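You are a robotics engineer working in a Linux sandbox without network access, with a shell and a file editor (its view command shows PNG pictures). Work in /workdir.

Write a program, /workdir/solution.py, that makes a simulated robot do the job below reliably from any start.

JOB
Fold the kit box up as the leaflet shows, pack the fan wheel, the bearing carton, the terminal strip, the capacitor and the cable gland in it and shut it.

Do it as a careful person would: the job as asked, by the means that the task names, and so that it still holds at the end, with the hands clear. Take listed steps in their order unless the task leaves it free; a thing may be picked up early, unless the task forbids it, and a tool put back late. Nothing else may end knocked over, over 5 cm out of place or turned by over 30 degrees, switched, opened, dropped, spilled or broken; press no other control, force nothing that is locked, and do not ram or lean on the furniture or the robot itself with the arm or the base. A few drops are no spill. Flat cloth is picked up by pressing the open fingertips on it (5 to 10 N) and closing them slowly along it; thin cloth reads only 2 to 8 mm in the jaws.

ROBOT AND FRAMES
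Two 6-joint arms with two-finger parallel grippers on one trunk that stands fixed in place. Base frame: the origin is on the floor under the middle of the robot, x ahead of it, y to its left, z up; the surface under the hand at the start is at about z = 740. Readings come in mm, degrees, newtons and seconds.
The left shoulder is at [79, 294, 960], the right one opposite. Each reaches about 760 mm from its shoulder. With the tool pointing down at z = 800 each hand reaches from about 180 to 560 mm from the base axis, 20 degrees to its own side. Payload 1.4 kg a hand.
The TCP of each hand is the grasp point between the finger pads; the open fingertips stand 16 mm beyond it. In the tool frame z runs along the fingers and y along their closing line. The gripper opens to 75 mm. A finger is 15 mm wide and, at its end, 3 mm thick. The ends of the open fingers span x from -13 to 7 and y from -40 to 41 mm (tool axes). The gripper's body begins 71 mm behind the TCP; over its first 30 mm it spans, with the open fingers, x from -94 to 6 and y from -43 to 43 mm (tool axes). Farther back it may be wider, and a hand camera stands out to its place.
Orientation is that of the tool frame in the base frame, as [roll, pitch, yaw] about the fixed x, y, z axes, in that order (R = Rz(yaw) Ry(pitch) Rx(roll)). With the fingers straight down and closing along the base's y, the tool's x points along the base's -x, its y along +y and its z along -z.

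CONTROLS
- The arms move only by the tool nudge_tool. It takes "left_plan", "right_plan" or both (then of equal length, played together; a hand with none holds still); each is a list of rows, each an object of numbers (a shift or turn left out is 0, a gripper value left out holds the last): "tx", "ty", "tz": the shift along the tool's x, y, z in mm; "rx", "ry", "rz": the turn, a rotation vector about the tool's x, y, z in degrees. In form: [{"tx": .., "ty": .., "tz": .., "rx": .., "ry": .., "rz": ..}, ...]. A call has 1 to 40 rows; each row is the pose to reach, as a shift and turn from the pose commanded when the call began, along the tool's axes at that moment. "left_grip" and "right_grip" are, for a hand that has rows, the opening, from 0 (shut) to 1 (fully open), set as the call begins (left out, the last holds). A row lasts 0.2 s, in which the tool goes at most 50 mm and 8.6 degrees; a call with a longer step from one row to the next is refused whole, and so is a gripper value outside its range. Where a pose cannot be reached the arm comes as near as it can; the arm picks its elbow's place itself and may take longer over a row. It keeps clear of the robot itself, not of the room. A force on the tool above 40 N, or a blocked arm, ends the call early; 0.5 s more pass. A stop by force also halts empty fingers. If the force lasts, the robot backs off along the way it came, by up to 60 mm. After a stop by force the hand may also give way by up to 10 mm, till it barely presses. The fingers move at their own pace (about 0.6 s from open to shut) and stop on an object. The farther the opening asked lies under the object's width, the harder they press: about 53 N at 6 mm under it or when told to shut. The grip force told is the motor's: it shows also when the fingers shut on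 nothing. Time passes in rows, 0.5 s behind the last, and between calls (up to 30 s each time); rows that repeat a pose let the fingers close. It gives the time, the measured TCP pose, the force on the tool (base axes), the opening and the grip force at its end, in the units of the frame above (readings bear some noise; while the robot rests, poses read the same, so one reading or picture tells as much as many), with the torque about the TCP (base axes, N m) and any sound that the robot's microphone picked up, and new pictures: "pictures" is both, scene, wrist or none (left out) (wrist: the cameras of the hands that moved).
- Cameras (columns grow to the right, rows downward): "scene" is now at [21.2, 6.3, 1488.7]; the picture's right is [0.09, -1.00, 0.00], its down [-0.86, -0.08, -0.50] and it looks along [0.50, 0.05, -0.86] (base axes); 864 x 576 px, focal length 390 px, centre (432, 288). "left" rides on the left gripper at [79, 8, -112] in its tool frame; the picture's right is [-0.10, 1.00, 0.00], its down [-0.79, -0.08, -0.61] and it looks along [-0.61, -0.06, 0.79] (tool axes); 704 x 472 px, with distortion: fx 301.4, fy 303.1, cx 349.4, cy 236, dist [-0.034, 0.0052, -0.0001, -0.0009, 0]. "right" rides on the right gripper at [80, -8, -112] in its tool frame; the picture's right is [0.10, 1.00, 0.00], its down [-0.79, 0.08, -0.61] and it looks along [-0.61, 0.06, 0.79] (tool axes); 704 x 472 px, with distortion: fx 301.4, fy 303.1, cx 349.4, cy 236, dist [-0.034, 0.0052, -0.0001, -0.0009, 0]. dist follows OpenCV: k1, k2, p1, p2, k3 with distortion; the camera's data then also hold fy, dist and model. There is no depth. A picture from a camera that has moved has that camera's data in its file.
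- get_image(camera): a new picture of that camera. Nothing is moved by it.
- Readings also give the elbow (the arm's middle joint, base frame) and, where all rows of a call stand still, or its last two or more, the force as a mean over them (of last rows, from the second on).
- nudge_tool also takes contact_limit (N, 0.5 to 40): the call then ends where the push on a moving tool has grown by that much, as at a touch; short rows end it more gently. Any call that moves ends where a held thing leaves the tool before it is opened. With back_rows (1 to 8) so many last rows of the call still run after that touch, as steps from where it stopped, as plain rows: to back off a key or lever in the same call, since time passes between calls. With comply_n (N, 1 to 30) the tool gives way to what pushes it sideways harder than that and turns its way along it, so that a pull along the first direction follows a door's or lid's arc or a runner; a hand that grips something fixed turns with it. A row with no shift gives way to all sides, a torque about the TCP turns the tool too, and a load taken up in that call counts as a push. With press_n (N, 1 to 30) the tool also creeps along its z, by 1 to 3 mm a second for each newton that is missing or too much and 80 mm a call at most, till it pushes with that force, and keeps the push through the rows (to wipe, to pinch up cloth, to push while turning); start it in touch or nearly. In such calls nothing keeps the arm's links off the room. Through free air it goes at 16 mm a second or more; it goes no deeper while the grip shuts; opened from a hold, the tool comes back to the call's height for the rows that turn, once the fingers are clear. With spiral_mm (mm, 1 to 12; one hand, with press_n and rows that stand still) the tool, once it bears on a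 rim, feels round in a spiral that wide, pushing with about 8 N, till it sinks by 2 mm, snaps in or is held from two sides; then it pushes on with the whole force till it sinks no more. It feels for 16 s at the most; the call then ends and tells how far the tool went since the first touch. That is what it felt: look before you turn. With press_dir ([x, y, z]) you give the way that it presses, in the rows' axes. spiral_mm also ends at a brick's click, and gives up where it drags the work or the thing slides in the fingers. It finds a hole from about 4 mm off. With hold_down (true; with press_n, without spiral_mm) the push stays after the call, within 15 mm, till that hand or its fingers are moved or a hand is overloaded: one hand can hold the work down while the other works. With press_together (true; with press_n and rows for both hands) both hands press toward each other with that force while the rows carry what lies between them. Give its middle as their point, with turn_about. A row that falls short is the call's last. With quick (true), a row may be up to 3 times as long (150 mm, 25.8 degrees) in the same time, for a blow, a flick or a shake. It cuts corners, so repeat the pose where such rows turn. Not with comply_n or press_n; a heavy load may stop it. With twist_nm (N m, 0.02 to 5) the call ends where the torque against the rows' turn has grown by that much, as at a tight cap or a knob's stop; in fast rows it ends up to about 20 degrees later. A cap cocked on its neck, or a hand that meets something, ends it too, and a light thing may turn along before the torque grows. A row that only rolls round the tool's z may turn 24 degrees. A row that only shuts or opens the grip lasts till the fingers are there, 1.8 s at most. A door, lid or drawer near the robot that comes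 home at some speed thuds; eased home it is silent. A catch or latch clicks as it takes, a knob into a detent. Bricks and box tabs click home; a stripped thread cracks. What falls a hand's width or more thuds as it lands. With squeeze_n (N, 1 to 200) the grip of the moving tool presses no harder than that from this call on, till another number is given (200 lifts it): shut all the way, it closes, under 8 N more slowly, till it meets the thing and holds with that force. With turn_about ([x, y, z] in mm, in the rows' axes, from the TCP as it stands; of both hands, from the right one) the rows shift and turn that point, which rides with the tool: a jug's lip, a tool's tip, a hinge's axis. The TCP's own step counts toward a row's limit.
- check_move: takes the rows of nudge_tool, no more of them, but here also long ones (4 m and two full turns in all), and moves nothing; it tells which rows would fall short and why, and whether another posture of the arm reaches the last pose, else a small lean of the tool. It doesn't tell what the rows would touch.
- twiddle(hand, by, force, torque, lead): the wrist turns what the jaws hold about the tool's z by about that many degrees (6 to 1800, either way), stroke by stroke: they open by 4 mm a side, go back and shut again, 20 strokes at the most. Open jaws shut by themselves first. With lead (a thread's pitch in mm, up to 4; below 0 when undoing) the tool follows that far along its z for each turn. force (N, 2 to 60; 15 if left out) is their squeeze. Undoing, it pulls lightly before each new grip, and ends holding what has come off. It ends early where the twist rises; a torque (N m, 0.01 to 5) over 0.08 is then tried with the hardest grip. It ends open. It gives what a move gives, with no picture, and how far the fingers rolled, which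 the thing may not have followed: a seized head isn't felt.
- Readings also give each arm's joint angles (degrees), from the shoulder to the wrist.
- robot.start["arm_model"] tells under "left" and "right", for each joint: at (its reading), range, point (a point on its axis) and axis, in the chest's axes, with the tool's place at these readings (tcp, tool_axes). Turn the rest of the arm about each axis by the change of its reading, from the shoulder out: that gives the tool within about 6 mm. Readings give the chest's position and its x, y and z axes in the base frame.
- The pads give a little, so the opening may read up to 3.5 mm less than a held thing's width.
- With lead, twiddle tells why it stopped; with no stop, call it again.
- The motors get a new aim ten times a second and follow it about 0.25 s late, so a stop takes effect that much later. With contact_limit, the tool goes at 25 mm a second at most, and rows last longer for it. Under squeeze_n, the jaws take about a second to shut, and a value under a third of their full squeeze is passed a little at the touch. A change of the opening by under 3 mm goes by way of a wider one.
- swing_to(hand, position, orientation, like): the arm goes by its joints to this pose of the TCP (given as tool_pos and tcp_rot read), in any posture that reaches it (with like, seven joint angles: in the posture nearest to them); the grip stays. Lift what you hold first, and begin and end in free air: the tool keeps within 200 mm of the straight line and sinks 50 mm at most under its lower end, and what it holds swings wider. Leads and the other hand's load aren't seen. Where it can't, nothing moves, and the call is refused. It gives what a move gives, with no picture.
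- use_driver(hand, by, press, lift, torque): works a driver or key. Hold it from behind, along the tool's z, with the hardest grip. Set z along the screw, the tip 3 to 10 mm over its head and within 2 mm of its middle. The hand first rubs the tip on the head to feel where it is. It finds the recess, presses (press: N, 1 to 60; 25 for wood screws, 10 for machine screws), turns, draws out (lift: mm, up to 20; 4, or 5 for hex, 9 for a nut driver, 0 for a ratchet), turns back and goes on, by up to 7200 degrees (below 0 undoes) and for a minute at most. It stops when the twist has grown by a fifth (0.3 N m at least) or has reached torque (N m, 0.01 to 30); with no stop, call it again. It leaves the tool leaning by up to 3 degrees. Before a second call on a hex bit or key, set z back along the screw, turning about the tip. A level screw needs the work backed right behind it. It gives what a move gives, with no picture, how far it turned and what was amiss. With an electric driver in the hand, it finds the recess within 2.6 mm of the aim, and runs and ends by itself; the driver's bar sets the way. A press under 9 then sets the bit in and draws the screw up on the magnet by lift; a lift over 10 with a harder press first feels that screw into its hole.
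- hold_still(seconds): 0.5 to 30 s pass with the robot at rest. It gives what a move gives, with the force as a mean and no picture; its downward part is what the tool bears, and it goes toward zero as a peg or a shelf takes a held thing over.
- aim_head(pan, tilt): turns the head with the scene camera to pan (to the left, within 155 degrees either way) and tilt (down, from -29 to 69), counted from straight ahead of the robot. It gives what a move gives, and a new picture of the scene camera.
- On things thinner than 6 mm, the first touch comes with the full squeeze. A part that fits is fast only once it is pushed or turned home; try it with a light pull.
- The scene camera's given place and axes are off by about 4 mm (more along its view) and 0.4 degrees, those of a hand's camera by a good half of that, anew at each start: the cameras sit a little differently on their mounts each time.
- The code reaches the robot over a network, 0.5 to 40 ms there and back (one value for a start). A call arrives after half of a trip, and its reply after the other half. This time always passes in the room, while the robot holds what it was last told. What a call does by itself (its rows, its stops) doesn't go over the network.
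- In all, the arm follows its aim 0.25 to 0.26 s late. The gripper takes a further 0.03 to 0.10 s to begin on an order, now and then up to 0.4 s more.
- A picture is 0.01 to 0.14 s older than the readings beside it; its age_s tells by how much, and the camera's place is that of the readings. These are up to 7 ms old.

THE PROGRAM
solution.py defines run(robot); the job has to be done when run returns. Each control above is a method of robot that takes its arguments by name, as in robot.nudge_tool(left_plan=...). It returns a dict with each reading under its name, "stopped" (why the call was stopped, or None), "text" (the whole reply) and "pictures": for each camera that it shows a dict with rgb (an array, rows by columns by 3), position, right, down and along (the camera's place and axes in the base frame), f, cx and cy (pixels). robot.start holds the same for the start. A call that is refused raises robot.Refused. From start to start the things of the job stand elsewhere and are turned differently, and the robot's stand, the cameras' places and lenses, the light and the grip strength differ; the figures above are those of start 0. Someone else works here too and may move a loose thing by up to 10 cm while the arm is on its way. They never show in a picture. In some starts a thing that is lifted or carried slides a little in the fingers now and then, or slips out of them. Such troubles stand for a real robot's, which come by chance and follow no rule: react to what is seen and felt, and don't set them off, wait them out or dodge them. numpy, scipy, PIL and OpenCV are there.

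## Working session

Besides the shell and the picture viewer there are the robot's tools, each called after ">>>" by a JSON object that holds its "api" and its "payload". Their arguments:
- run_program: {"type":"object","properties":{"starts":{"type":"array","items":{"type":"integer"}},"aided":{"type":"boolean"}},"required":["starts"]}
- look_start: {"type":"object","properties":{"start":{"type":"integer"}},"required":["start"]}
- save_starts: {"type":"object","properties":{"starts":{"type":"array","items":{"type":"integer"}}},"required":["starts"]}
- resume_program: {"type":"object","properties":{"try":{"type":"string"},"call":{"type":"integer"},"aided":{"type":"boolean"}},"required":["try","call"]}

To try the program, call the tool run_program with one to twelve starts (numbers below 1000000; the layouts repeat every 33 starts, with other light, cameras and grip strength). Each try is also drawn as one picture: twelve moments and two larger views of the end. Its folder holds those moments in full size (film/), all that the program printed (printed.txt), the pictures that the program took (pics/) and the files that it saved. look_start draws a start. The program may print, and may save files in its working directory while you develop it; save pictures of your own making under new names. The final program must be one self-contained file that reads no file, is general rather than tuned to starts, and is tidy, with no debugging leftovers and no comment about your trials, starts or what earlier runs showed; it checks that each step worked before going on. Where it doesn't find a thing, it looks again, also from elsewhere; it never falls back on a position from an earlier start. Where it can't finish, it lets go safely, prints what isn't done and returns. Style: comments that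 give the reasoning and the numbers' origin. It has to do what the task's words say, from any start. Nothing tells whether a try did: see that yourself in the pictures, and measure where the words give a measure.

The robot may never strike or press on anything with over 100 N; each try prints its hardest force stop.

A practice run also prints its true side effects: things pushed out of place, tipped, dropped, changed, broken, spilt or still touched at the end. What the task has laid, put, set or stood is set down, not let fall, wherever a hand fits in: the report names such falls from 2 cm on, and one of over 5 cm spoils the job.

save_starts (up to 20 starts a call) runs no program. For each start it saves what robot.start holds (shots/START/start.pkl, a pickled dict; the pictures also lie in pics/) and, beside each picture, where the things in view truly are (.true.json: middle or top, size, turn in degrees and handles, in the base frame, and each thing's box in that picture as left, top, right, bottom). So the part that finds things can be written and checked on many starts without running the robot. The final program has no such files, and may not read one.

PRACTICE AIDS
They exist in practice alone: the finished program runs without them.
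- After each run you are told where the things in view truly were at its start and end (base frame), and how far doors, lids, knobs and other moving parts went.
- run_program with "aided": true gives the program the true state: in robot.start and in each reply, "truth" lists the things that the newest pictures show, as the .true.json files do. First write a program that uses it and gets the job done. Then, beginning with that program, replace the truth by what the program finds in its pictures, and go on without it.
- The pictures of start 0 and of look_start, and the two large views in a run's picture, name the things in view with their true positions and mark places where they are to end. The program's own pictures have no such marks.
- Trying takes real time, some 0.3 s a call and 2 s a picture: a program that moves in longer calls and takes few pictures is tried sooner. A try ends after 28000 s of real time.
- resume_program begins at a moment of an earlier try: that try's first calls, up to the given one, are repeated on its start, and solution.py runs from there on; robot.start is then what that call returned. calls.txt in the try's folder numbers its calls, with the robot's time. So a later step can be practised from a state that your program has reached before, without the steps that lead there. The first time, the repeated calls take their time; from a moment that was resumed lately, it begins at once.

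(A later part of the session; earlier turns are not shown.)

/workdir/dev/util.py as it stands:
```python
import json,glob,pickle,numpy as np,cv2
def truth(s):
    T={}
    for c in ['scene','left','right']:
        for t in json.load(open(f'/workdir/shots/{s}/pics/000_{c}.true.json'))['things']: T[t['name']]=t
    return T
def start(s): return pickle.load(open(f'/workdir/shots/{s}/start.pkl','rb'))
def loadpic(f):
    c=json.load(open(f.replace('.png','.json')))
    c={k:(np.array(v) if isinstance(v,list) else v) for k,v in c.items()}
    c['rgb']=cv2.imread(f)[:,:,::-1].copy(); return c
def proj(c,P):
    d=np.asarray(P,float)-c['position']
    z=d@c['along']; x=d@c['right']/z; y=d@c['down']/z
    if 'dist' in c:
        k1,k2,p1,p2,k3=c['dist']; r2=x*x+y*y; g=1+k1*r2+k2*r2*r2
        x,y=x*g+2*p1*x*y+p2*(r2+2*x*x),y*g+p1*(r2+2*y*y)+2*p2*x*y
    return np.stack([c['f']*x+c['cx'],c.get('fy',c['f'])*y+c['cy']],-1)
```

```bash
cd /workdir; ls; ls dev; cat dev/rig.py; cat dev/kin.py
```

```text
dev
pics
runs
shots
solution.py
start0
__pycache__
blank_med.png
cal24.pkl
cal3.pkl
feas.py
fing.py
flatfit.py
geom.py
kin.py
mont.py
pin.py
rect.py
rig.py
s2.py
steps.py
steps_f.py
steps_old.py
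survey.py
top.py
util.py
v.py
import numpy as np, pickle, sys, os, warnings
warnings.filterwarnings('ignore')
sys.path.insert(0,'/workdir/dev')
from kin import *
from flatfit import boxpose, camT
np.set_printoptions(precision=1,suppress=True,linewidth=200)
H=('left','right')
def rpy(R): return Rot.from_matrix(R).as_euler('xyz',degrees=True).tolist()
def rvec(R): return Rot.from_matrix(R).as_rotvec(degrees=True)
def unit(v): v=np.array(v,float); return v/np.linalg.norm(v)
def frame(z,x):
    z=unit(z); x=unit(np.array(x,float)-z*(z@np.array(x,float))); return np.c_[x,np.cross(z,x),z]
def tip(p,R,off=(0,0,16)): return T4(R,np.array(p,float)-R@np.array(off,float))
def interp(A,B,t): return T4(A[:3,:3]@rv(rvec(A[:3,:3].T@B[:3,:3])*t),A[:3,3]+t*(B[:3,3]-A[:3,3]))
class Rig:
    def __init__(s,robot,state=None):
        s.robot=robot; s.r=robot.start; s.n=0
        s.cmd={h:s.meas(h) for h in H}; s.B=np.eye(4); s.T={}
        if state:
            import glob
            s.__dict__.update(pickle.load(open(glob.glob('/workdir/runs/%s*/states/%d.pkl'%state)[0],'rb')))
        s.note(s.r)
    def save(s,name=''):
        pickle.dump({k:v for k,v in s.__dict__.items() if k not in('robot','r')},open(f'st{s.n}.pkl','wb')); print('== saved',name,'call',s.n)
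    def key(s): return '%.1f_%d_%d'%(s.r['clock'],s.r['left_tool_pos'][0]/3*0,0)
    def keep(s):
        os.makedirs('states',exist_ok=True); pickle.dump({k:v for k,v in s.__dict__.items() if k not in('robot','r')},open(f'states/{s.n}.pkl','wb'))
    def note(s,r):
        for t in r.get('truth') or []: s.T[t['name']]=t
    def call(s,name,**k):
        s.n+=1; r=getattr(s.robot,name)(**k); s.r={**s.r,'truth':None,'pictures':{},**r}; s.note(s.r)
        for c,p in s.r['pictures'].items(): pickle.dump(p,open(f'p{s.n:03d}_{c}.pkl','wb'))
        if name=='nudge_tool': pickle.dump((dict(s.cmd),{k:v for k,v in r.items() if k not in('pictures','text')}),open('log.pkl','ab'))
        if r.get('stopped'): print('STOP',s.n,s.r['stopped'])
        for l in r['text'].split('\n'):
            if l.split(':')[0] not in r or 'sound' in l or 'out of reach' in l: print('  TXT',s.n,l[:200].replace('hand out of reach, approached as far as the arm can: ',''))
        return s.r
    def meas(s,h): return T4(Rot.from_euler('xyz',s.r[h+'_tcp_rot'],degrees=True).as_matrix(),s.r[h+'_tool_pos'])
    def swing(s,h,T,box=True):
        T=s.B@T if box else T
        s.call('swing_to',hand=h,position=T[:3,3].tolist(),orientation=rpy(T[:3,:3])); s.cmd[h]=T; s.keep()
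    def park(s):
        for h,y in (('left',480),('right',-480)): s.swing(h,T4(DOWN,[300,y,980]),False)
    def move(s,left=None,right=None,speed=100,pics='none',**kw):
        paths={h:[s.cmd[h]]+[s.B@T for T in (p if isinstance(p,list) else [p])] for h,p in (('left',left),('right',right)) if p is not None}
        n=max(len(p) for p in paths.values()); rows={h:[] for h in paths}
        for h,p in paths.items(): p+=[p[-1]]*(n-len(p))
        for i in range(n-1):
            k=max(1,*[int(np.ceil(max(np.linalg.norm(p[i+1][:3,3]-p[i][:3,3])/(speed*.2),np.linalg.norm(rvec(p[i][:3,:3].T@p[i+1][:3,:3]))/8))) for p in paths.values()])
            for h,p in paths.items(): rows[h]+=[interp(p[i],p[i+1],(j+1)/k) for j in range(k)]
        N=len(next(iter(rows.values())))
        for a in range(0,N,40):
            k=dict(kw)
            for h in rows:
                k[h+'_plan']=[]
                for T in rows[h][a:a+40]:
                    d=np.linalg.inv(s.cmd[h])@T; k[h+'_plan'].append(dict(zip(('tx','ty','tz','rx','ry','rz'),map(float,np.r_[d[:3,3],rvec(d[:3,:3])]))))
                s.cmd[h]=T
            s.call('nudge_tool',pictures=pics if a+40>=N else 'none',**k)
            if s.r['stopped']:
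                for h in rows: s.cmd[h]=s.meas(h)
                s.keep(); return False
        s.keep(); return True
    def press(s,h,u,v,R,depth=25,z0=3,off=(0,0,16),**k):
        s.move(**{h:tip([u,v,z0+9],R,off)},**k); s.move(**{h:tip([u,v,z0-depth],R,off)},speed=30)
    def cur(s,h): return np.linalg.inv(s.B)@s.cmd[h]
    def show(s,tag,hs=H,off=(0,0,16)):
        Bi=np.linalg.inv(s.B); o=np.r_[off,1]
        print(s.n,tag,*['| %s cmd %s got %s F %s'%(h[0],(Bi@s.cmd[h]@o)[:3],(Bi@s.meas(h)@o)[:3],s.B[:3,:3].T@s.r[h+'_ft_force']) for h in hs],s.angles() if s.r.get('pictures') else '')
    def angles(s):
        o=[]
        for t in s.r.get('truth') or []:
            if t['name']=='kit box': o.append('box(%d,%d,%d)'%(*t['centre'][:2],t['yaw']+90)+(' tilt%d'%t['tilt'] if t['tilt']>1 else ''))
            if 'now' in t and abs(t['now'])>1.5 and not any(w in t['name'] for w in getattr(s,'mute',())): o.append(''.join(w[0] for w in t['name'].split()[2:])+('=%.0f' if abs(t['now'])>9 else '=%.1f')%t['now'])
        return ' '.join(sorted(set(o)))
    def look(s,tag=''):
        s.call('get_image',camera='scene'); b=s.T['kit box']; s.B=T4(rv([0,0,b['yaw']+90]),b['centre'][:2]+[740]); print(s.n,tag,s.angles()); s.keep()
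    def wait(s,t): s.call('hold_still',seconds=t); s.keep()
    def got(s,h,off=(0,0,16)): return (np.linalg.inv(s.B)@s.meas(h)@np.r_[off,1])[:3]
    def up(s,h,dz=70,**k):
        T=s.cur(h).copy(); T[:3,3]=(np.linalg.inv(s.B)@s.meas(h))[:3,3]; T2=T.copy(); T2[2,3]+=dz; s.move(**{h:[T,T2]},**k)
sind=lambda a:np.sin(np.radians(a)); cosd=lambda a:np.cos(np.radians(a))
SG={'left':1,'right':-1}; OTHER={'left':'right','right':'left'}
def FA(sg,tilt=0): return frame([0,-sg*sind(tilt),-cosd(tilt)],[-1,0,0])
def FB(sg,lean=25,tilt=0): return rv([0,tilt,0])@frame([0,-sg*sind(lean),-cosd(lean)],[0,sg,0])
def rows(g,h,Ts):
    o=[]
    for T in Ts:
        d=np.linalg.inv(g.cmd[h])@g.B@T; o.append(dict(zip(('tx','ty','tz','rx','ry','rz'),map(float,np.r_[d[:3,3],rvec(d[:3,:3])]))))
    return o

from util import start as _st
_m=_st(3)['arm_model']; CH={h:Chain(_m[h],np.array([0,0,960.])) for h in H}
KJ=np.array([80,80,80,10,10,10.])
def loaded(g,h,T,F,off=(0,0,16)):
    """command (box frame) that leaves the tool at T while it exerts F at the point off"""
    W=g.B@T; q,e=CH[h].ik(W,np.array(g.r[h+'_joint angles'])[J]); A,P,ax=CH[h].fk(q,True)
    tau=(np.cross(ax,(A@np.r_[off,1])[:3]-P)@(g.B[:3,:3]@F[:3])+ax@(g.B[:3,:3]@F[3:]))/1000
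    return T@np.linalg.inv(A)@CH[h].fk(q+np.degrees(tau/KJ))
def fmove(g,left=None,right=None,speed=40,df=3,dr=5,**kw):
    """waypoints (T,F): actual tool pose and the force it exerts"""
    if not hasattr(g,'aim'): g.aim={}
    paths={}
    for h,p in (('left',left),('right',right)):
        if p is None: continue
        p=[(T,np.r_[F,0,0,0][:6].astype(float)) for T,F in p]
        a=g.aim.get(h)
        first=(np.linalg.inv(g.B)@a[0],a[1]) if a and len(a[1])==6 and np.allclose(a[2],g.cmd[h]) else (g.cur(h),np.zeros(6))
        paths[h]=[first]+p
    n=max(map(len,paths.values())); out={h:[] for h in paths}
    for p in paths.values(): p+=[p[-1]]*(n-len(p))
    for i in range(n-1):
        k=max(1,*[int(np.ceil(max(np.linalg.norm(p[i+1][0][:3,3]-p[i][0][:3,3])/(speed*.2),np.linalg.norm((p[i+1][1]-p[i][1])*[1,1,1,.012,.012,.012])/df,np.linalg.norm(rvec(p[i][0][:3,:3].T@p[i+1][0][:3,:3]))/dr))) for p in paths.values()])
        for h,p in paths.items(): out[h]+=[loaded(g,h,interp(p[i][0],p[i+1][0],t),p[i][1]*(1-t)+p[i+1][1]*t) for t in np.arange(1,k+1)/k]
    ok=g.move(**out,speed=240,**kw)
    for h,p in paths.items(): g.aim[h]=(g.B@p[-1][0],p[-1][1],g.cmd[h].copy() if ok else np.eye(4))
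    g.keep(); return ok
def fshow(g,tag,h,off=(0,0,16)):
    T=np.linalg.inv(g.B)@g.aim[h][0]; M=np.linalg.inv(g.B)@g.meas(h)
    print(g.n,tag,h[0],'aim',(T@np.r_[off,1])[:3],'got',g.got(h,off),'rot',rvec(M[:3,:3]@T[:3,:3].T),'F',-g.B[:3,:3].T@g.r[h+'_ft_force'],'jaw',g.r[h+'_grip_width'],g.r[h+'_grip_force'],g.angles() if g.r.get('pictures') else '')
import numpy as np
from scipy.spatial.transform import Rotation as Rot
def rv(v): return Rot.from_rotvec(v,degrees=True).as_matrix()
def T4(R=None,p=None):
    T=np.eye(4)
    if R is not None: T[:3,:3]=R
    if p is not None: T[:3,3]=p
    return T
DOWN=np.diag([-1.,1,-1])
J=[0,1,3,4,5,6]
class Chain:
    def __init__(s,m,chest):
        s.q0=np.array(m['at'])[J]; s.rng=np.array(m['range'])[J]
        s.pt=np.array(m['point'])[J]+chest; ax=np.array(m['axis'])[J]; s.ax=ax/np.linalg.norm(ax,axis=1)[:,None]
        s.T0=T4(Rot.from_matrix(np.array(m['tool_axes']).T).as_matrix(),np.array(m['tcp'])+chest)
    def fk(s,q,full=False):
        T=np.eye(4); P=[];A=[]
        for i in range(6):
            P.append(T[:3,:3]@s.pt[i]+T[:3,3]); a=s.ax[i]; A.append(T[:3,:3]@a)
            th=np.radians(q[i]-s.q0[i]); K=np.array([[0,-a[2],a[1]],[a[2],0,-a[0]],[-a[1],a[0],0]])
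            R=np.eye(3)+np.sin(th)*K+(1-np.cos(th))*K@K
            T=T@T4(R,s.pt[i]-R@s.pt[i])
        T=T@s.T0
        return (T,np.array(P),np.array(A)) if full else T
    def ik(s,T,q=None):
        q=s.q0.copy() if q is None else np.array(q,float)
        for _ in range(60):
            F,P,A=s.fk(q,True)
            e=np.r_[T[:3,3]-F[:3,3],200*Rot.from_matrix(T[:3,:3]@F[:3,:3].T).as_rotvec()]
            if np.abs(e).max()<.05: break
            Jm=np.vstack([np.cross(A,F[:3,3]-P).T,200*A.T])
            d=np.degrees(np.linalg.solve(Jm.T@Jm+100*np.eye(6),Jm.T@e))
            q=np.clip(q+d*min(1,25/np.abs(d).max()),s.rng[:,0],s.rng[:,1])
        return q,np.linalg.norm(e)
```

```bash
cd /workdir; cat dev/s2.py; cat dev/steps_f.py; cat solution.py
```

```text
from steps_f import Z,shifted,aim,rise,yawclip,fhold
from rig import *
UP=np.array([0,0,1.])
def ang(g,n): return g.T['kit box '+n]['now']
class Hinge:
    def __init__(s,g,h,p,e,lam=None):
        s.g=g; s.h=h; s.p=np.r_[p,0.]; s.e=np.r_[unit(e),0]; x=np.cross(s.e,UP)
        P=(g.B@np.r_[s.p,1])[:2]; d=np.array([60,SG[h]*300])-P if lam is None else np.array([0,SG[h]])
        s.x=x*np.sign((g.B[:2,:2]@x[:2])@d); s.dr=0; s.lam=lam or 0
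    def y(s,rho): return s.e*cosd(rho)+UP*sind(rho)
    def R(s,rho):
        z=s.e*sind(rho)-UP*cosd(rho); return frame(z*cosd(s.lam)-s.x*sind(s.lam),s.x)
    def W(s,d,z,rho,G,N=0,share=1,fe=0):
        y=s.y(rho+s.dr); c=s.p+s.e*d+UP*z+y*G/2; F=-N*UP+fe*s.e
        return tip(c,s.R(rho+s.dr)),np.r_[F,np.cross(y*G/2*(1-2*share),F)]
    def C(s,d,z,rho,fe=0,fz=0,M=0,G=0):
        y=s.y(rho+s.dr); c=s.p+s.e*d+UP*z-y*G/2; F=fz*UP+fe*s.e
        return tip(c,s.R(rho+s.dr)),np.r_[F,np.cross(y*G/2,F)+M*np.cross(s.e,UP)]
    def A(s,th,r,rho=None,fe=0,fz=0,M=0,G=0,w=0):
        return s.C(r*cosd(th)+w*sind(th),1.5+r*sind(th)-w*cosd(th),th-90 if rho is None else rho,fe,fz,M,G)
    def state(s):
        g=s.g; M=np.linalg.inv(g.B)@g.meas(s.h); z=M[:3,2]; rho=np.degrees(np.arctan2(z@s.e,-z[2])); G=g.r[s.h+'_grip_width']
        c=(M@[0,0,16,1])[:3]-s.p; i=c-s.y(rho)*G/2; o=c+s.y(rho)*G/2
        return rho,G,np.array([i@s.e,i[2]]),np.array([o@s.e,o[2]])
    def show(s,tag):
        g=s.g; rho,G,i,o=s.state(); F=-g.B[:3,:3].T@g.r[s.h+'_ft_force']
        print(g.n,tag,'rho %.0f G %.1f S %.0f'%(rho,G,g.r[s.h+'_grip_force']),*(['in',i] if G>5 else []),'out',o,'F',np.array([F@s.e,F[2]]),g.angles() if g.r.get('pictures') else '')
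    def go(s,*pts,grip=None,tag=None,**k):
        if grip is not None: k[s.h+'_grip']=grip/75
        if tag: k.setdefault('pics','scene')
        ok=fmove(s.g,**{s.h:list(pts)},**k)
        if tag: s.show(tag)
        return ok
def pinch_up(K,L,top=19,S=22,N=25,t=2):
    g=K.g; K.dr=0
    K.go(K.C(L+7,12,-7,G=75),grip=75,speed=150)
    K.go(K.C(L+7,0,-7,0,-2,G=75),K.C(L-1,0,-7,-4,-2,G=75),speed=15); K.p=K.p+K.e*(K.state()[3][0]-(L-2.8)); d=K.state()[3][0]-75
    K.go(K.W(d,3,-2,75,6,.4,-4),K.W(d,3,-2,75,N,.5,-4),speed=25,df=4); K.dr=K.state()[0]+2
    K.go(K.W(d,3,-2,75,N,.75,-6),grip=0,squeeze_n=8)
    K.go(K.W(d,3,-2,75,N,.8,-6),K.W(d,3,-2,75,N,1,-6),K.W(d,3,1,75,N,1,-6),grip=0,squeeze_n=17,dr=2,tag='sq')
    K.go(K.W(d,3,top,71,N,1,-5),grip=0,squeeze_n=S,dr=2,tag='roll'); ok=K.state()[3][0]>.45*L; g.wait(t)
    K.go(K.W(d,3,top,71,4),grip=75,squeeze_n=200,df=8); K.dr=0
    K.go(K.C(L-30,35,10),K.C(L+5,35,-10),speed=120,dr=8)
    return ok
def side(g,h):
    sg=SG[h]; o=OTHER[h]; K=Hinge(g,h,(0,sg*111.5),(0,sg))
    g.swing(h,K.W(-24,70,0,75)[0]); g.swing(o,tip([15,-sg*70,90],FB(-sg,28))); fhold(g,o,15,-sg*70,FB(-sg,28),F=(0,sg*3,-20),grip=.7)
    for i in range(4):
        if not pinch_up(K,45): continue
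        K.go(K.C(60,35,-10),K.C(56,12,-27),grip=0,speed=100,dr=8)
        K.go(K.C(52,1,-27,0,-1.5),speed=15)
        K.go(K.C(43,1,-27,-3,-1),K.C(42,1,-27,-6.5,-1),K.C(38,12,-27,-7,2),K.A(50,34,-25,-5.5,2,w=3),speed=30,tag='50')
        if K.state()[3][0]>12: break
        K.go(K.C(20,45,-10),K.C(52,45,-10),speed=100)
    A=lambda a,f,r=31: K.A(a,r,-15,-f*sind(a),f*cosd(a),w=3)
    K.go(A(75,5),A(90,5),A(105,5.5),A(120,6,28),A(135,7.5,26),A(153,13,26),tag='over'); g.wait(10)
    K.go(A(120,3),A(100,1),K.C(25,35,-15),K.C(25,85,-5),speed=80); g.look('side'); assert ang(g,h+' side')>75
def ear(g,h,e,t=5):
    top=146 if e<0 else 137
    sg=SG[h]
    def P(a,f=0,z=14,r=33):
        d=np.array([e*cosd(a),-sg*sind(a),0]); N=lambda a:np.array([-e*sind(a),-sg*cosd(a),0]); b=max(a,0); n=N(b)
        p=np.array([e*63.2,sg*111.5,z])+r*d-N(a)*(6.5 if e>0 else 4.5)
        x=N(45+b*.7) if e>0 else yawclip(g,h,p,[-e*cosd(b),sg*sind(b)],108)
        lean=np.interp(b,[0,70],[15,4] if e>0 else [27,13])
        return tip(p,frame(n*sind(lean)-UP*cosd(lean),x)),f*N(a)
    def go(*pts,**k): fmove(g,**{h:list(pts)},**k)
    g.swing(h,P(-35,0,85,40)[0]); go(P(-35,r=40),speed=120,**{h+'_grip':0})
    go(*[P(a,np.interp(a,[-15,10],[0,1.6])) for a in np.linspace(-30,top,15)],speed=60,dr=8,pics='scene'); fshow(g,'ear',h); g.wait(t)
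    go(*[P(a,np.interp(a,[100,top],[0,1.6])) for a in np.linspace(top,70,7)[1:]],P(70,0,85),speed=100,dr=8)
def upright(g,h,t=2):
    K=Hinge(g,h,(0,SG[h]*111.5),(0,SG[h]))
    g.swing(h,K.C(30,85,-10)[0]); K.go(K.C(30,32,-10),K.C(6,32,-10,-.5),K.C(0,32,-10,-1.5),speed=80); g.wait(t)
    K.go(K.C(30,32,-10),K.C(30,85,-10),speed=120); g.look('upright')
def slide(g,h,x,y,th,u=0,v=0,N=14):
    sg=SG[h]; R=FB(sg,10); g.swing(h,tip([u,v,90],R)); T=fhold(g,h,u,v,R,F=(0,0,-N),grip=1)
    M0=np.linalg.inv(g.B)@g.meas(h); D=np.linalg.inv(g.B)@T4(rv([0,0,th]),[x,y,740]); T2=D@T
    d=unit((T2-T)[:3,3]); fmove(g,**{h:[(T,.4*N*d-N*UP),(T2,.45*N*d-N*UP)]},speed=60,pics='scene'); fshow(g,'slide',h)
    T3=np.linalg.inv(g.B)@g.meas(h); fmove(g,**{h:[(T3,Z),(shifted(T3,[0,0,80]),Z)]},speed=100); g.look('slid')
def drag(g,h,x,y,th):
    K=Hinge(g,h,(0,SG[h]*111.5),(0,SG[h])); g.swing(h,K.C(2,85,0)[0]); K.go(K.C(2,20,0),grip=35,speed=120); K.go(K.C(2,20,0),grip=0)
    D=np.linalg.inv(g.B)@T4(rv([0,0,th]),[x,y,740]); T=D@K.C(0,21,0)[0]; K.go((T,Z),speed=80); K.go((T,Z),grip=30); K.go((shifted(T,[0,0,70]),Z),speed=150); g.look('dragged')
def chain(b,a,s,w=0):
    m=(a+b)/2; return 45.1*cosd(b)+6.9*cosd(m)+s*cosd(a)+w*sind(a),1.5+45.1*sind(b)+6.9*sind(m)+s*sind(a)-w*cosd(a)
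def lift_front(g,h='right'):
    sg=SG[h]; o=OTHER[h]; K=Hinge(g,h,(-66.5,sg*30),(-1,0),22); G=35
    g.swing(h,K.C(108,90,0)[0]); g.swing(o,tip([15,-sg*35,90],FB(-sg))); fhold(g,o,15,-sg*35,F=(-4,0,-25))
    good=0
    for i in range(5):
        t,top=((0,36),(-4,58))[good]; F=11.5
        K.go(K.C(110,12,t),speed=150,grip=0); K.go(K.C(106,1,t,0,-2),K.C(98.5,1,t,-3,-2),K.C(97.5,1,t,-6,-4),speed=20); K.show('pre')
        d=K.state()[3][0]-3
        P=lambda z,F,fz: K.C(d-97.5+np.sqrt(97.5**2-z*z),z,t,-F,fz)
        K.go(P(1,F,-4),P(6,F,1),P(20,F,0),P(36,F-1,-1),*([P(top,8,0)] if top>40 else []),speed=25,tag='lift')
        ok=K.state()[3][0]>np.sqrt(d*d-top*top)-18; good+=ok
        if ok: g.wait(2)
        K.go(K.C(96,top,t),K.C(112,top,t),speed=100); g.look('rest')
        if good==2: break
    assert good==2
    t=-22
    K.go(K.C(106,12,t,G=G),speed=100,grip=G); K.go(K.C(100,3,t,G=G),K.C(92,3,t,-4,0,G=G),K.C(84,22,t,-6,2,G=G),K.C(*chain(45,62,22,1.5),t,-5,2,G=G),speed=30,tag='62')
    K.go(K.C(*chain(58,78,18,1.5),t,-5,-1,G=G),tag='78')
    K.go(K.C(*chain(58,78,18),-12,-4,0),grip=0,speed=80,pics='both',tag='pinch'); rise(g,o); g.swing(o,tip([0,-sg*170,110],FB(-sg)))
    K.lam=30
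    K.go(K.C(*chain(35,100,18),10,0,-6,250),tag='100'); K.go(K.C(*chain(15,128,18),38,0,-9,330),pics='both',tag='128'); g.wait(5)
    K.go(K.C(*chain(25,85,18),-5),tag='back'); K.go(K.C(*chain(25,85,18),-5),grip=30); K.go(K.C(55,110,-5),speed=120); g.look('prefold')
from rig import *
Z=(0,0,0)
def shifted(T,d): T=T.copy(); T[:3,3]+=d; return T
def aim(g,h): 
    a=getattr(g,'aim',{}).get(h); return np.linalg.inv(g.B)@a[0] if a and np.allclose(a[2],g.cmd[h]) else g.cur(h)
def rise(g,h,z=85):
    T=aim(g,h); fmove(g,**{h:[(T,Z)]},speed=60); fmove(g,**{h:[(shifted(T,[0,0,z-(T@[0,0,16,1])[2]]),Z)]},speed=150)
def yawclip(g,h,p,x,lim=100):
    P=(g.B@np.r_[p,1])[:2]; x=g.B[:2,:2]@np.array(x)[:2]
    d=np.degrees(np.arctan2(SG[h]*300-P[1],60-P[0])); a=(np.degrees(np.arctan2(x[1],x[0]))-d+180)%360-180
    a=d+np.clip(a,-lim,lim); return np.r_[g.B[:2,:2].T@[cosd(a),sind(a)],0]
def fhold(g,h,u,v,R=None,F=(0,0,-20),grip=.8):
    R=FB(SG[h]) if R is None else R
    fmove(g,**{h:[(tip([u,v,80],R),Z),(tip([u,v,12],R),Z)],h+'_grip':grip},speed=150); T=tip([u,v,3],R)
    fmove(g,**{h:[(T,(0,0,-2)),(T,F)]},speed=25); return T
def side(g,h):
    sg=SG[h]; o=OTHER[h]
    def W(v,z,t,fh=0,fz=0): return (tip([0,sg*v,z],FA(sg,t)),(0,-sg*fh,fz))
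    def A(a,r,t,fh,fz,w=3): return W(111.5+r*cosd(a)+w*sind(a),1.5+r*sind(a)-w*cosd(a),t,fh,fz)
    def go(*pts,**k): fmove(g,**{h:list(pts)},**k)
    go(W(170,85,0),speed=200,**{h+'_grip':0}); fhold(g,o,0,-sg*30,F=(0,sg*3,-22))
    go(W(170,12,3),speed=150); go(W(168,0,3,0,-2),W(159,0,3,3,-2),W(158,0,3,9.5,-5),speed=25); fshow(g,'pre',h)
    go(W(158,6,3,9.5,1.5),W(157,12,3,9.5,1.5),W(153,22,3,9.5,-.5),W(146,32,3,9,-2.5),speed=25,pics='scene'); fshow(g,'lift',h)
    go(W(150,30,3),W(170,30,3),W(170,10,15),speed=100); g.look('rest')
    go(W(168,1,15,0,-1),W(160,1,15,3,-1),W(156,8,15,7,1.5),W(145,22,15,6.5,0),W(132,29,15,5,0),A(90,31,15,5,0),speed=40,pics='scene'); fshow(g,'90',h)
    go(*[A(a,31,15,f*sind(a),f*cosd(a)) for a,f in ((105,5.5),(120,6),(132,7),(142,10))],pics='scene'); fshow(g,'over',h); g.wait(15)
    go(*[A(a,31,15,f*sind(a),f*cosd(a)) for a,f in ((120,3),(100,1))],W(135,35,15),W(135,85,5),speed=80); g.look('side')
def ear(g,h,e,top=140,t=5):
    sg=SG[h]
    def P(a,f=0,z=22,r=32):
        d=np.array([e*cosd(a),-sg*sind(a),0]); lean=20; p=np.array([e*63.2,sg*111.5,z])+r*d
        b=max(a,10); x=yawclip(g,h,p,[-e*cosd(b),sg*sind(b)])
        return tip(p,frame(-x*sind(lean)-[0,0,cosd(lean)],x)),f*np.array([-e*sind(a+10),-sg*cosd(a+10),0])
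    def go(*pts,**k): fmove(g,**{h:list(pts)},**k)
    g.swing(h,P(-60,0,85)[0]); go(P(-60),speed=120,**{h+'_grip':0})
    go(*[P(a,np.interp(a,[-30,10],[0,2.3])) for a in np.linspace(-60,top,20)[1:]],speed=60,pics='scene'); fshow(g,'over',h); g.wait(t)
    go(*[P(a,np.interp(a,[100,top],[0,2.3])) for a in np.linspace(top,55,9)[1:]],P(55,0,85),speed=80); g.look('ear')
def upright(g,h,t=5):
    sg=SG[h]
    def W(v,z,fh=0): return (tip([0,sg*v,z],FA(sg,10)),(0,-sg*fh,0))
    g.swing(h,W(140,85)[0]); fmove(g,**{h:[W(140,32)]},speed=150); fmove(g,**{h:[W(115,32,1),W(114,32,4)]},pics='scene'); fshow(g,'upright',h); g.wait(t)
    fmove(g,**{h:[W(140,32),W(140,85)]},speed=120); g.look('upright')
def front(g,h='right'):
    sg=SG[h]; o=OTHER[h]; V=sg*30
    def W(u,z,t,fh=0,fz=0,v=V): return tip([u,v,z],FB(sg,22,-t)),(fh,0,fz)
    def go(*pts,**k): fmove(g,**{h:list(pts)},**k)
    g.swing(h,W(-178,90,0)[0]); H0=fhold(g,o,15,-sg*35,F=(-4,0,-22))
    for t,top in ((0,18),(12,60)):
        go(W(-175,12,t),speed=150,**{h+'_grip':0}); go(W(-172,1,t,0,-2),W(-165,1,t,3,-2),W(-164,1,t,8.5,-5),speed=25); fshow(g,'pre',h)
        go(W(-164,6,t,8.5,1),W(-164,18,t,8.5,1),speed=25,pics='scene'); fshow(g,'lift',h)
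        if top>20: go(W(-158,30,t,7,2),W(-150,45,t,6,1),W(-128,66,t,5,1,sg*45),speed=25,pics='scene'); fshow(g,'lift',h)
        go(W(-160,top,t),W(-178,top,t),speed=100); g.look('rest')
import sys; sys.path.insert(0,'/workdir/dev')
from s2 import *
def run(robot):
    g=Rig(robot,('049',102)); g.mute=(); g.look('resumed'); assert min(ang(g,'left side'),ang(g,'right side'))>80
    g.mute=('back','side','ear'); lift_front(g)
```

View /workdir/start0/pics/000_scene.png

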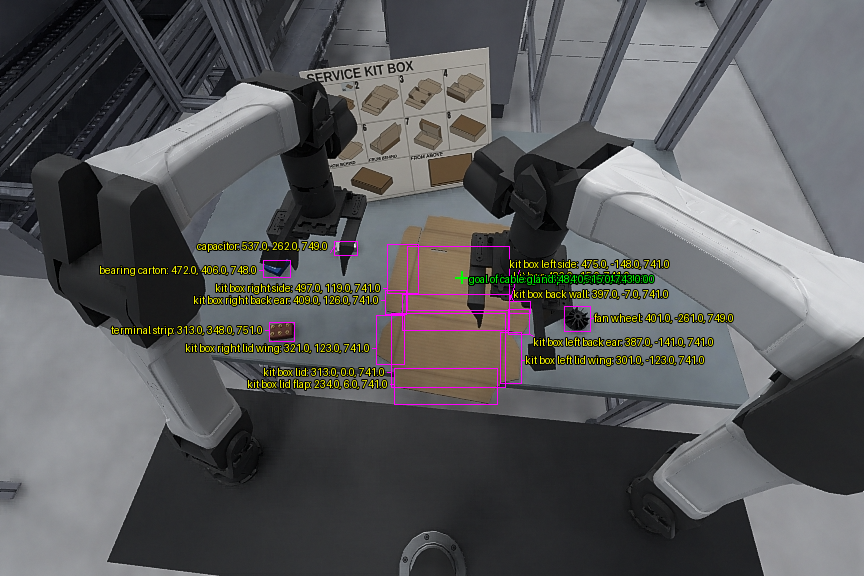

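```bash
cd /workdir; ls pics runs | tail -80; cat dev/v.py; cat dev/flatfit.py; cat dev/util.py; cat dev/feas.py
```

```text
pics:
a.png
b.png
mont.png

runs:
002_start1
004_start3
005_start3
006_start24
006_start3
007_start3
008_start3
009_start3
010_start3
011_start3
012_start3
013_start3
014_start3
015_start3
016_start3
017_start3
018_start3
019_start3
020_start3
021_start3
022_start3
023_start3
024_start3
025_start3
026_start3
027_start3
028_start3
029_start3
030_start3
031_start3
032_start3
033_start3
034_start3
035_start3
036_start3
037_start3
038_start3
039_start3
040_start3
041_start3
042_start3
043_start2
044_start2
045_start2
046_start2
047_start2
048_start2
049_start2
050_start2
051_start2
#!/usr/bin/env python3
"""v.py RUN spec...   spec = NNNc (c in s,l,r) or a-b:c ; montage to pics/a.png"""
import sys,glob,cv2,numpy as np,os
run=sorted(glob.glob(f'/workdir/runs/{sys.argv[1]}*'))[-1]
N={'s':'scene','l':'left','r':'right'}; fs=[]; W=int(os.environ.get('W',470)); C=int(os.environ.get('C',3))
for a in sys.argv[2:]:
    if '-' in a:
        lo,hi=map(int,a[:-1].split('-')); fs+=[f for i in range(lo,hi+1) for f in glob.glob(f'{run}/p{i:03d}_{N[a[-1]]}.pkl')]
    else: fs+=glob.glob(f'{run}/p{int(a[:-1]):03d}_{N[a[-1]]}.pkl')
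ims=[]
for f in fs:
    im=__import__('pickle').load(open(f,'rb'))['rgb'][:,:,::-1].copy()
    if 'scene' in f:
        x0,y0,w=map(int,os.environ.get('CROP','260,130,345').split(',')); im=im[y0:y0+w*2//3,x0:x0+w]
    else: im=im[::-1,::-1]
    im=cv2.resize(im,(W,W*2//3),interpolation=cv2.INTER_CUBIC if im.shape[1]<W else cv2.INTER_AREA); im=(255*(im/255)**.8).astype('uint8')
    cv2.putText(im,os.path.basename(f)[1:6],(4,18),0,.6,(0,0,255),2); ims.append(im)
while len(ims)%C and len(ims)>C: ims.append(ims[0]*0)
cv2.imwrite('/workdir/pics/a.png',np.vstack([np.hstack(ims[i:i+C]) for i in range(0,len(ims),C)]))
import sys; sys.path.insert(0,'/workdir/dev')
from util import *; from kin import *
from scipy.ndimage import map_coordinates
HALF=[(-162,0),(-162,45),(-165.5,47),(-165.5,77),(-162,79),(-162,107.5),(-118.5,108),(-111.6,111.5),(-111.6,115),(-123.5,115),(-123.5,145),(-104,155),(-63,155),(-63,156.5),(63,156.5),(63,155),(97,155),(115,145),(115,115),(111.7,115),(111.7,107),(117,107),(121,120),(135,133),(157,145),(214,145),(226,107),(234.6,107),(234.6,102),(271,90),(271,0)]
OUT=np.array(HALF+[(u,-v) for u,v in HALF[-2:0:-1]],float)
def samples(poly,step=4,minlen=12):
    P=[];N=[];I=[]
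    for i,(a,b) in enumerate(zip(poly,np.roll(poly,-1,0))):
        L=np.linalg.norm(b-a)
        if L<minlen: continue
        t=(b-a)/L
        for s in np.linspace(3,L-3,max(2,int(L/step))): P.append(a+t*s); N.append([-t[1],t[0]]); I.append(i)
    return np.array(P),np.array(N),np.array(I)
SP,SN,SI=samples(OUT)
def camT(c): return T4(Rot.from_matrix(np.c_[c['right'],c['down'],c['along']]).as_matrix(),c['position'])
def pj(c,T,P):
    d=(P-T[:3,3])@T[:3,:3]; z=np.maximum(d[...,2],1e-3); x=d[...,0]/z;y=d[...,1]/z
    if 'dist' in c:
        k1,k2,p1,p2,k3=c['dist']; r2=np.minimum(x*x+y*y,4); g=1+k1*r2+k2*r2*r2
        x,y=x*g+2*p1*x*y+p2*(r2+2*x*x),y*g+p1*(r2+2*y*y)+2*p2*x*y
    return np.stack([c['f']*x+c['cx']-.5,c.get('fy',c['f'])*y+c['cy']-.5],-1)
def step(T,d): return T4(Rot.from_rotvec(d[3:]).as_matrix()@T[:3,:3],T[:3,3]+d[:3])
def fit(c,T,ranges=(40,40,25,15,8,4,3,3)):
    im=cv2.GaussianBlur(c['rgb'].astype(np.float32),(0,0),.7)
    ch=(im[...,0]-im[...,2]); br=im.max(-1)
    dark=cv2.dilate((br<0.55*np.median(br[ch>25])).astype(np.uint8),np.ones((5,5)))
    dark=cv2.dilate(cv2.morphologyEx((br<0.6*np.median(br[ch>25])).astype(np.uint8),cv2.MORPH_OPEN,np.ones((5,5))),np.ones((7,7)))
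    H,W=br.shape
    for rg in ranges:
        facing=((T[:2,3]-SP)*SN).sum(1)>0
        P=np.c_[SP,np.where(facing,0,3.)]; p=pj(c,T,P); t=pj(c,T,P+np.c_[SN[:,1],-SN[:,0],0*SN[:,0]])-p
        n=np.c_[-t[:,1],t[:,0]]; n/=np.linalg.norm(n,axis=1)[:,None]+1e-9
        n*=np.sign(((pj(c,T,P+np.c_[SN,0*SN[:,0]])-p)*n).sum(1))[:,None]
        s=np.arange(-rg-2,rg+2.01,.5); q=p[:,None]+s[None,:,None]*n[:,None]
        cc=[q[...,1],q[...,0]]
        nc=map_coordinates(ch/(br+20),cc,order=1,cval=np.nan); dk=map_coordinates(dark,cc,order=0,cval=1)
        nc[dk>0]=np.nan
        g=np.nan_to_num(nc[:,:-6]-nc[:,6:]); ss=s[3:-3]
        k=g.argmax(1); gm=g.max(1); ok=(gm>.12)&(k>0)&(k<len(ss)-1)
        k=np.clip(k,1,len(ss)-2); i=np.arange(len(k)); a,b,d=g[i,k-1],g[i,k],g[i,k+1]
        off=ss[k]+.25*(a-d)/np.minimum(a-2*b+d,-1e-6)
        tgt=p+off[:,None]*n
        for it in range(5):
            p=pj(c,T,P); r=((tgt-p)*n).sum(1)
            Jm=np.stack([((pj(c,step(T,e*1e-4),P)-p)*n).sum(1)/1e-4 for e in np.eye(6)],1)
            w=ok/(1+(r/max(rg/6,.6))**2)
            A=Jm.T@(Jm*w[:,None])+np.diag([1e-2]*3+[300]*3)
            T=step(T,np.linalg.solve(A,Jm.T@(w*r)))
    return T,ok,r,np.sqrt(np.diag(np.linalg.inv(A))),P
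def boxpose(T):
    b=T['kit box']; c=np.array(b['centre'][:2],float); 
    L={'left side':(0,134.2),'right side':(0,-134.2),'inner wall':(-140.4,0),'wall top':(-115.1,0),'left front ear':(-91.8,134),'right front ear':(-91.8,-134),'left back ear':(88.6,134),'right back ear':(88.6,-134),'back wall':(89.2,0),'front wall':(-89.2,0),'lid':(173.5,0),'left lid wing':(176,123.5),'right lid wing':(176,-123.5)}
    A=[0j];B=[complex(*c)]
    for k,v in L.items():
        if 'kit box '+k in T: A.append(complex(*v)); B.append(complex(*T['kit box '+k]['centre'][:2]))
    A=np.array(A);B=np.array(B); r=((B-B.mean())*np.conj(A-A.mean())).sum(); r/=abs(r); o=B.mean()-r*A.mean()
    return T4(rv([0,0,np.degrees(np.angle(r))]),[o.real,o.imag,740])
if __name__=='__main__':
  for run,s in (('006_start3',3),('006_start24',24)):
    st,log=pickle.load(open(f'runs/{run}/log.pkl','rb')); B=boxpose(truth(s)); Bi=np.linalg.inv(B)
    out=[];ims=[]
    for h,cmd,r in log:
        c=r['pictures'][h]; C=camT(c); T,ok,res,sd,P=fit(c,Bi@C); Ct=B@T
        if h=='scene': print('scene',(Ct[:3,3]-C[:3,3]).round(1),Rot.from_matrix(Ct[:3,:3]@C[:3,:3].T).as_rotvec(True).round(2),np.median(abs(res[ok])).round(2)); continue
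        M=T4(Rot.from_euler('xyz',r[h+'_tcp_rot'],degrees=True).as_matrix(),r[h+'_tool_pos'])
        Mt=Ct@np.linalg.inv(C)@M
        print(h[0],np.round(np.array(r[h+'_joint angles'])[J]).astype(int),'sag',(M[:3,3]-cmd[0]).round().astype(int),'err',(Mt[:3,3]-M[:3,3]).round(1),Rot.from_matrix(Mt[:3,:3]@M[:3,:3].T).as_rotvec(True).round(1),ok.sum(),np.median(abs(res[ok])).round(2),sd[:3].max().round(1)) if s==3 else 0
        out.append((h,np.array(r[h+'_joint angles'])[J],M,Mt,ok,res,sd,np.linalg.inv(M)@C))
        im=c['rgb'][:,:,::-1].copy()
        for p,o in zip(pj(c,T,P),ok):
            if abs(p).max()<2000: cv2.circle(im,tuple(np.round(p).astype(int)),1,(0,255,0) if o else (0,0,255),-1)
        ims.append(im)
    pickle.dump((st['arm_model'],out),open(f'dev/cal{s}.pkl','wb'))
    if s==3: cv2.imwrite('pics/a.png',np.vstack([np.hstack(ims[0:2]),np.hstack(ims[20:22])]))
import json,glob,pickle,numpy as np,cv2
def truth(s):
    T={}
    for c in ['scene','left','right']:
        for t in json.load(open(f'/workdir/shots/{s}/pics/000_{c}.true.json'))['things']: T[t['name']]=t
    return T
def start(s): return pickle.load(open(f'/workdir/shots/{s}/start.pkl','rb'))
def loadpic(f):
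    c=json.load(open(f.replace('.png','.json')))
    c={k:(np.array(v) if isinstance(v,list) else v) for k,v in c.items()}
    c['rgb']=cv2.imread(f)[:,:,::-1].copy(); return c
def proj(c,P):
    d=np.asarray(P,float)-c['position']
    z=d@c['along']; x=d@c['right']/z; y=d@c['down']/z
    if 'dist' in c:
        k1,k2,p1,p2,k3=c['dist']; r2=x*x+y*y; g=1+k1*r2+k2*r2*r2
        x,y=x*g+2*p1*x*y+p2*(r2+2*x*x),y*g+p1*(r2+2*y*y)+2*p2*x*y
    return np.stack([c['f']*x+c['cx'],c.get('fy',c['f'])*y+c['cy']],-1)
import sys; sys.path.insert(0,'/workdir/dev')
from rig import *
C=CH['right']
print(C.pt.round(0),C.ax.round(2),C.T0[:3,3],C.q0)
def ok(T,m=6):
    for q0 in (C.q0,):
        q,e=C.ik(T,q0)
        if e<1 and (q>C.rng[:,0]+m).all() and (q<C.rng[:,1]-m).all() and q[2]<160 and q[2]>20: return True
    return False
print('max lean of hand body toward azimuth (right arm), tips 25 mm from a hinge on the table; columns az 0,45,..')
for x in (250,330,410,490,570):
  for y in (-300,-150,0,120):
    o=[]
    for az in range(0,360,45):
        e=np.array([cosd(az),sind(az),0]); best=-1
        for fl in (1,-1):
            b=-1
            for t in range(0,81,10):
                z=-(e*sind(t)+np.array([0,0,cosd(t)])); T=tip(np.array([x,y,742])-25*z,frame(z,fl*np.cross(e,[0,0,1])))
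                if not ok(T): break
                b=t
            best=max(best,b)
        o.append(best)
    print(x,y,o)
```

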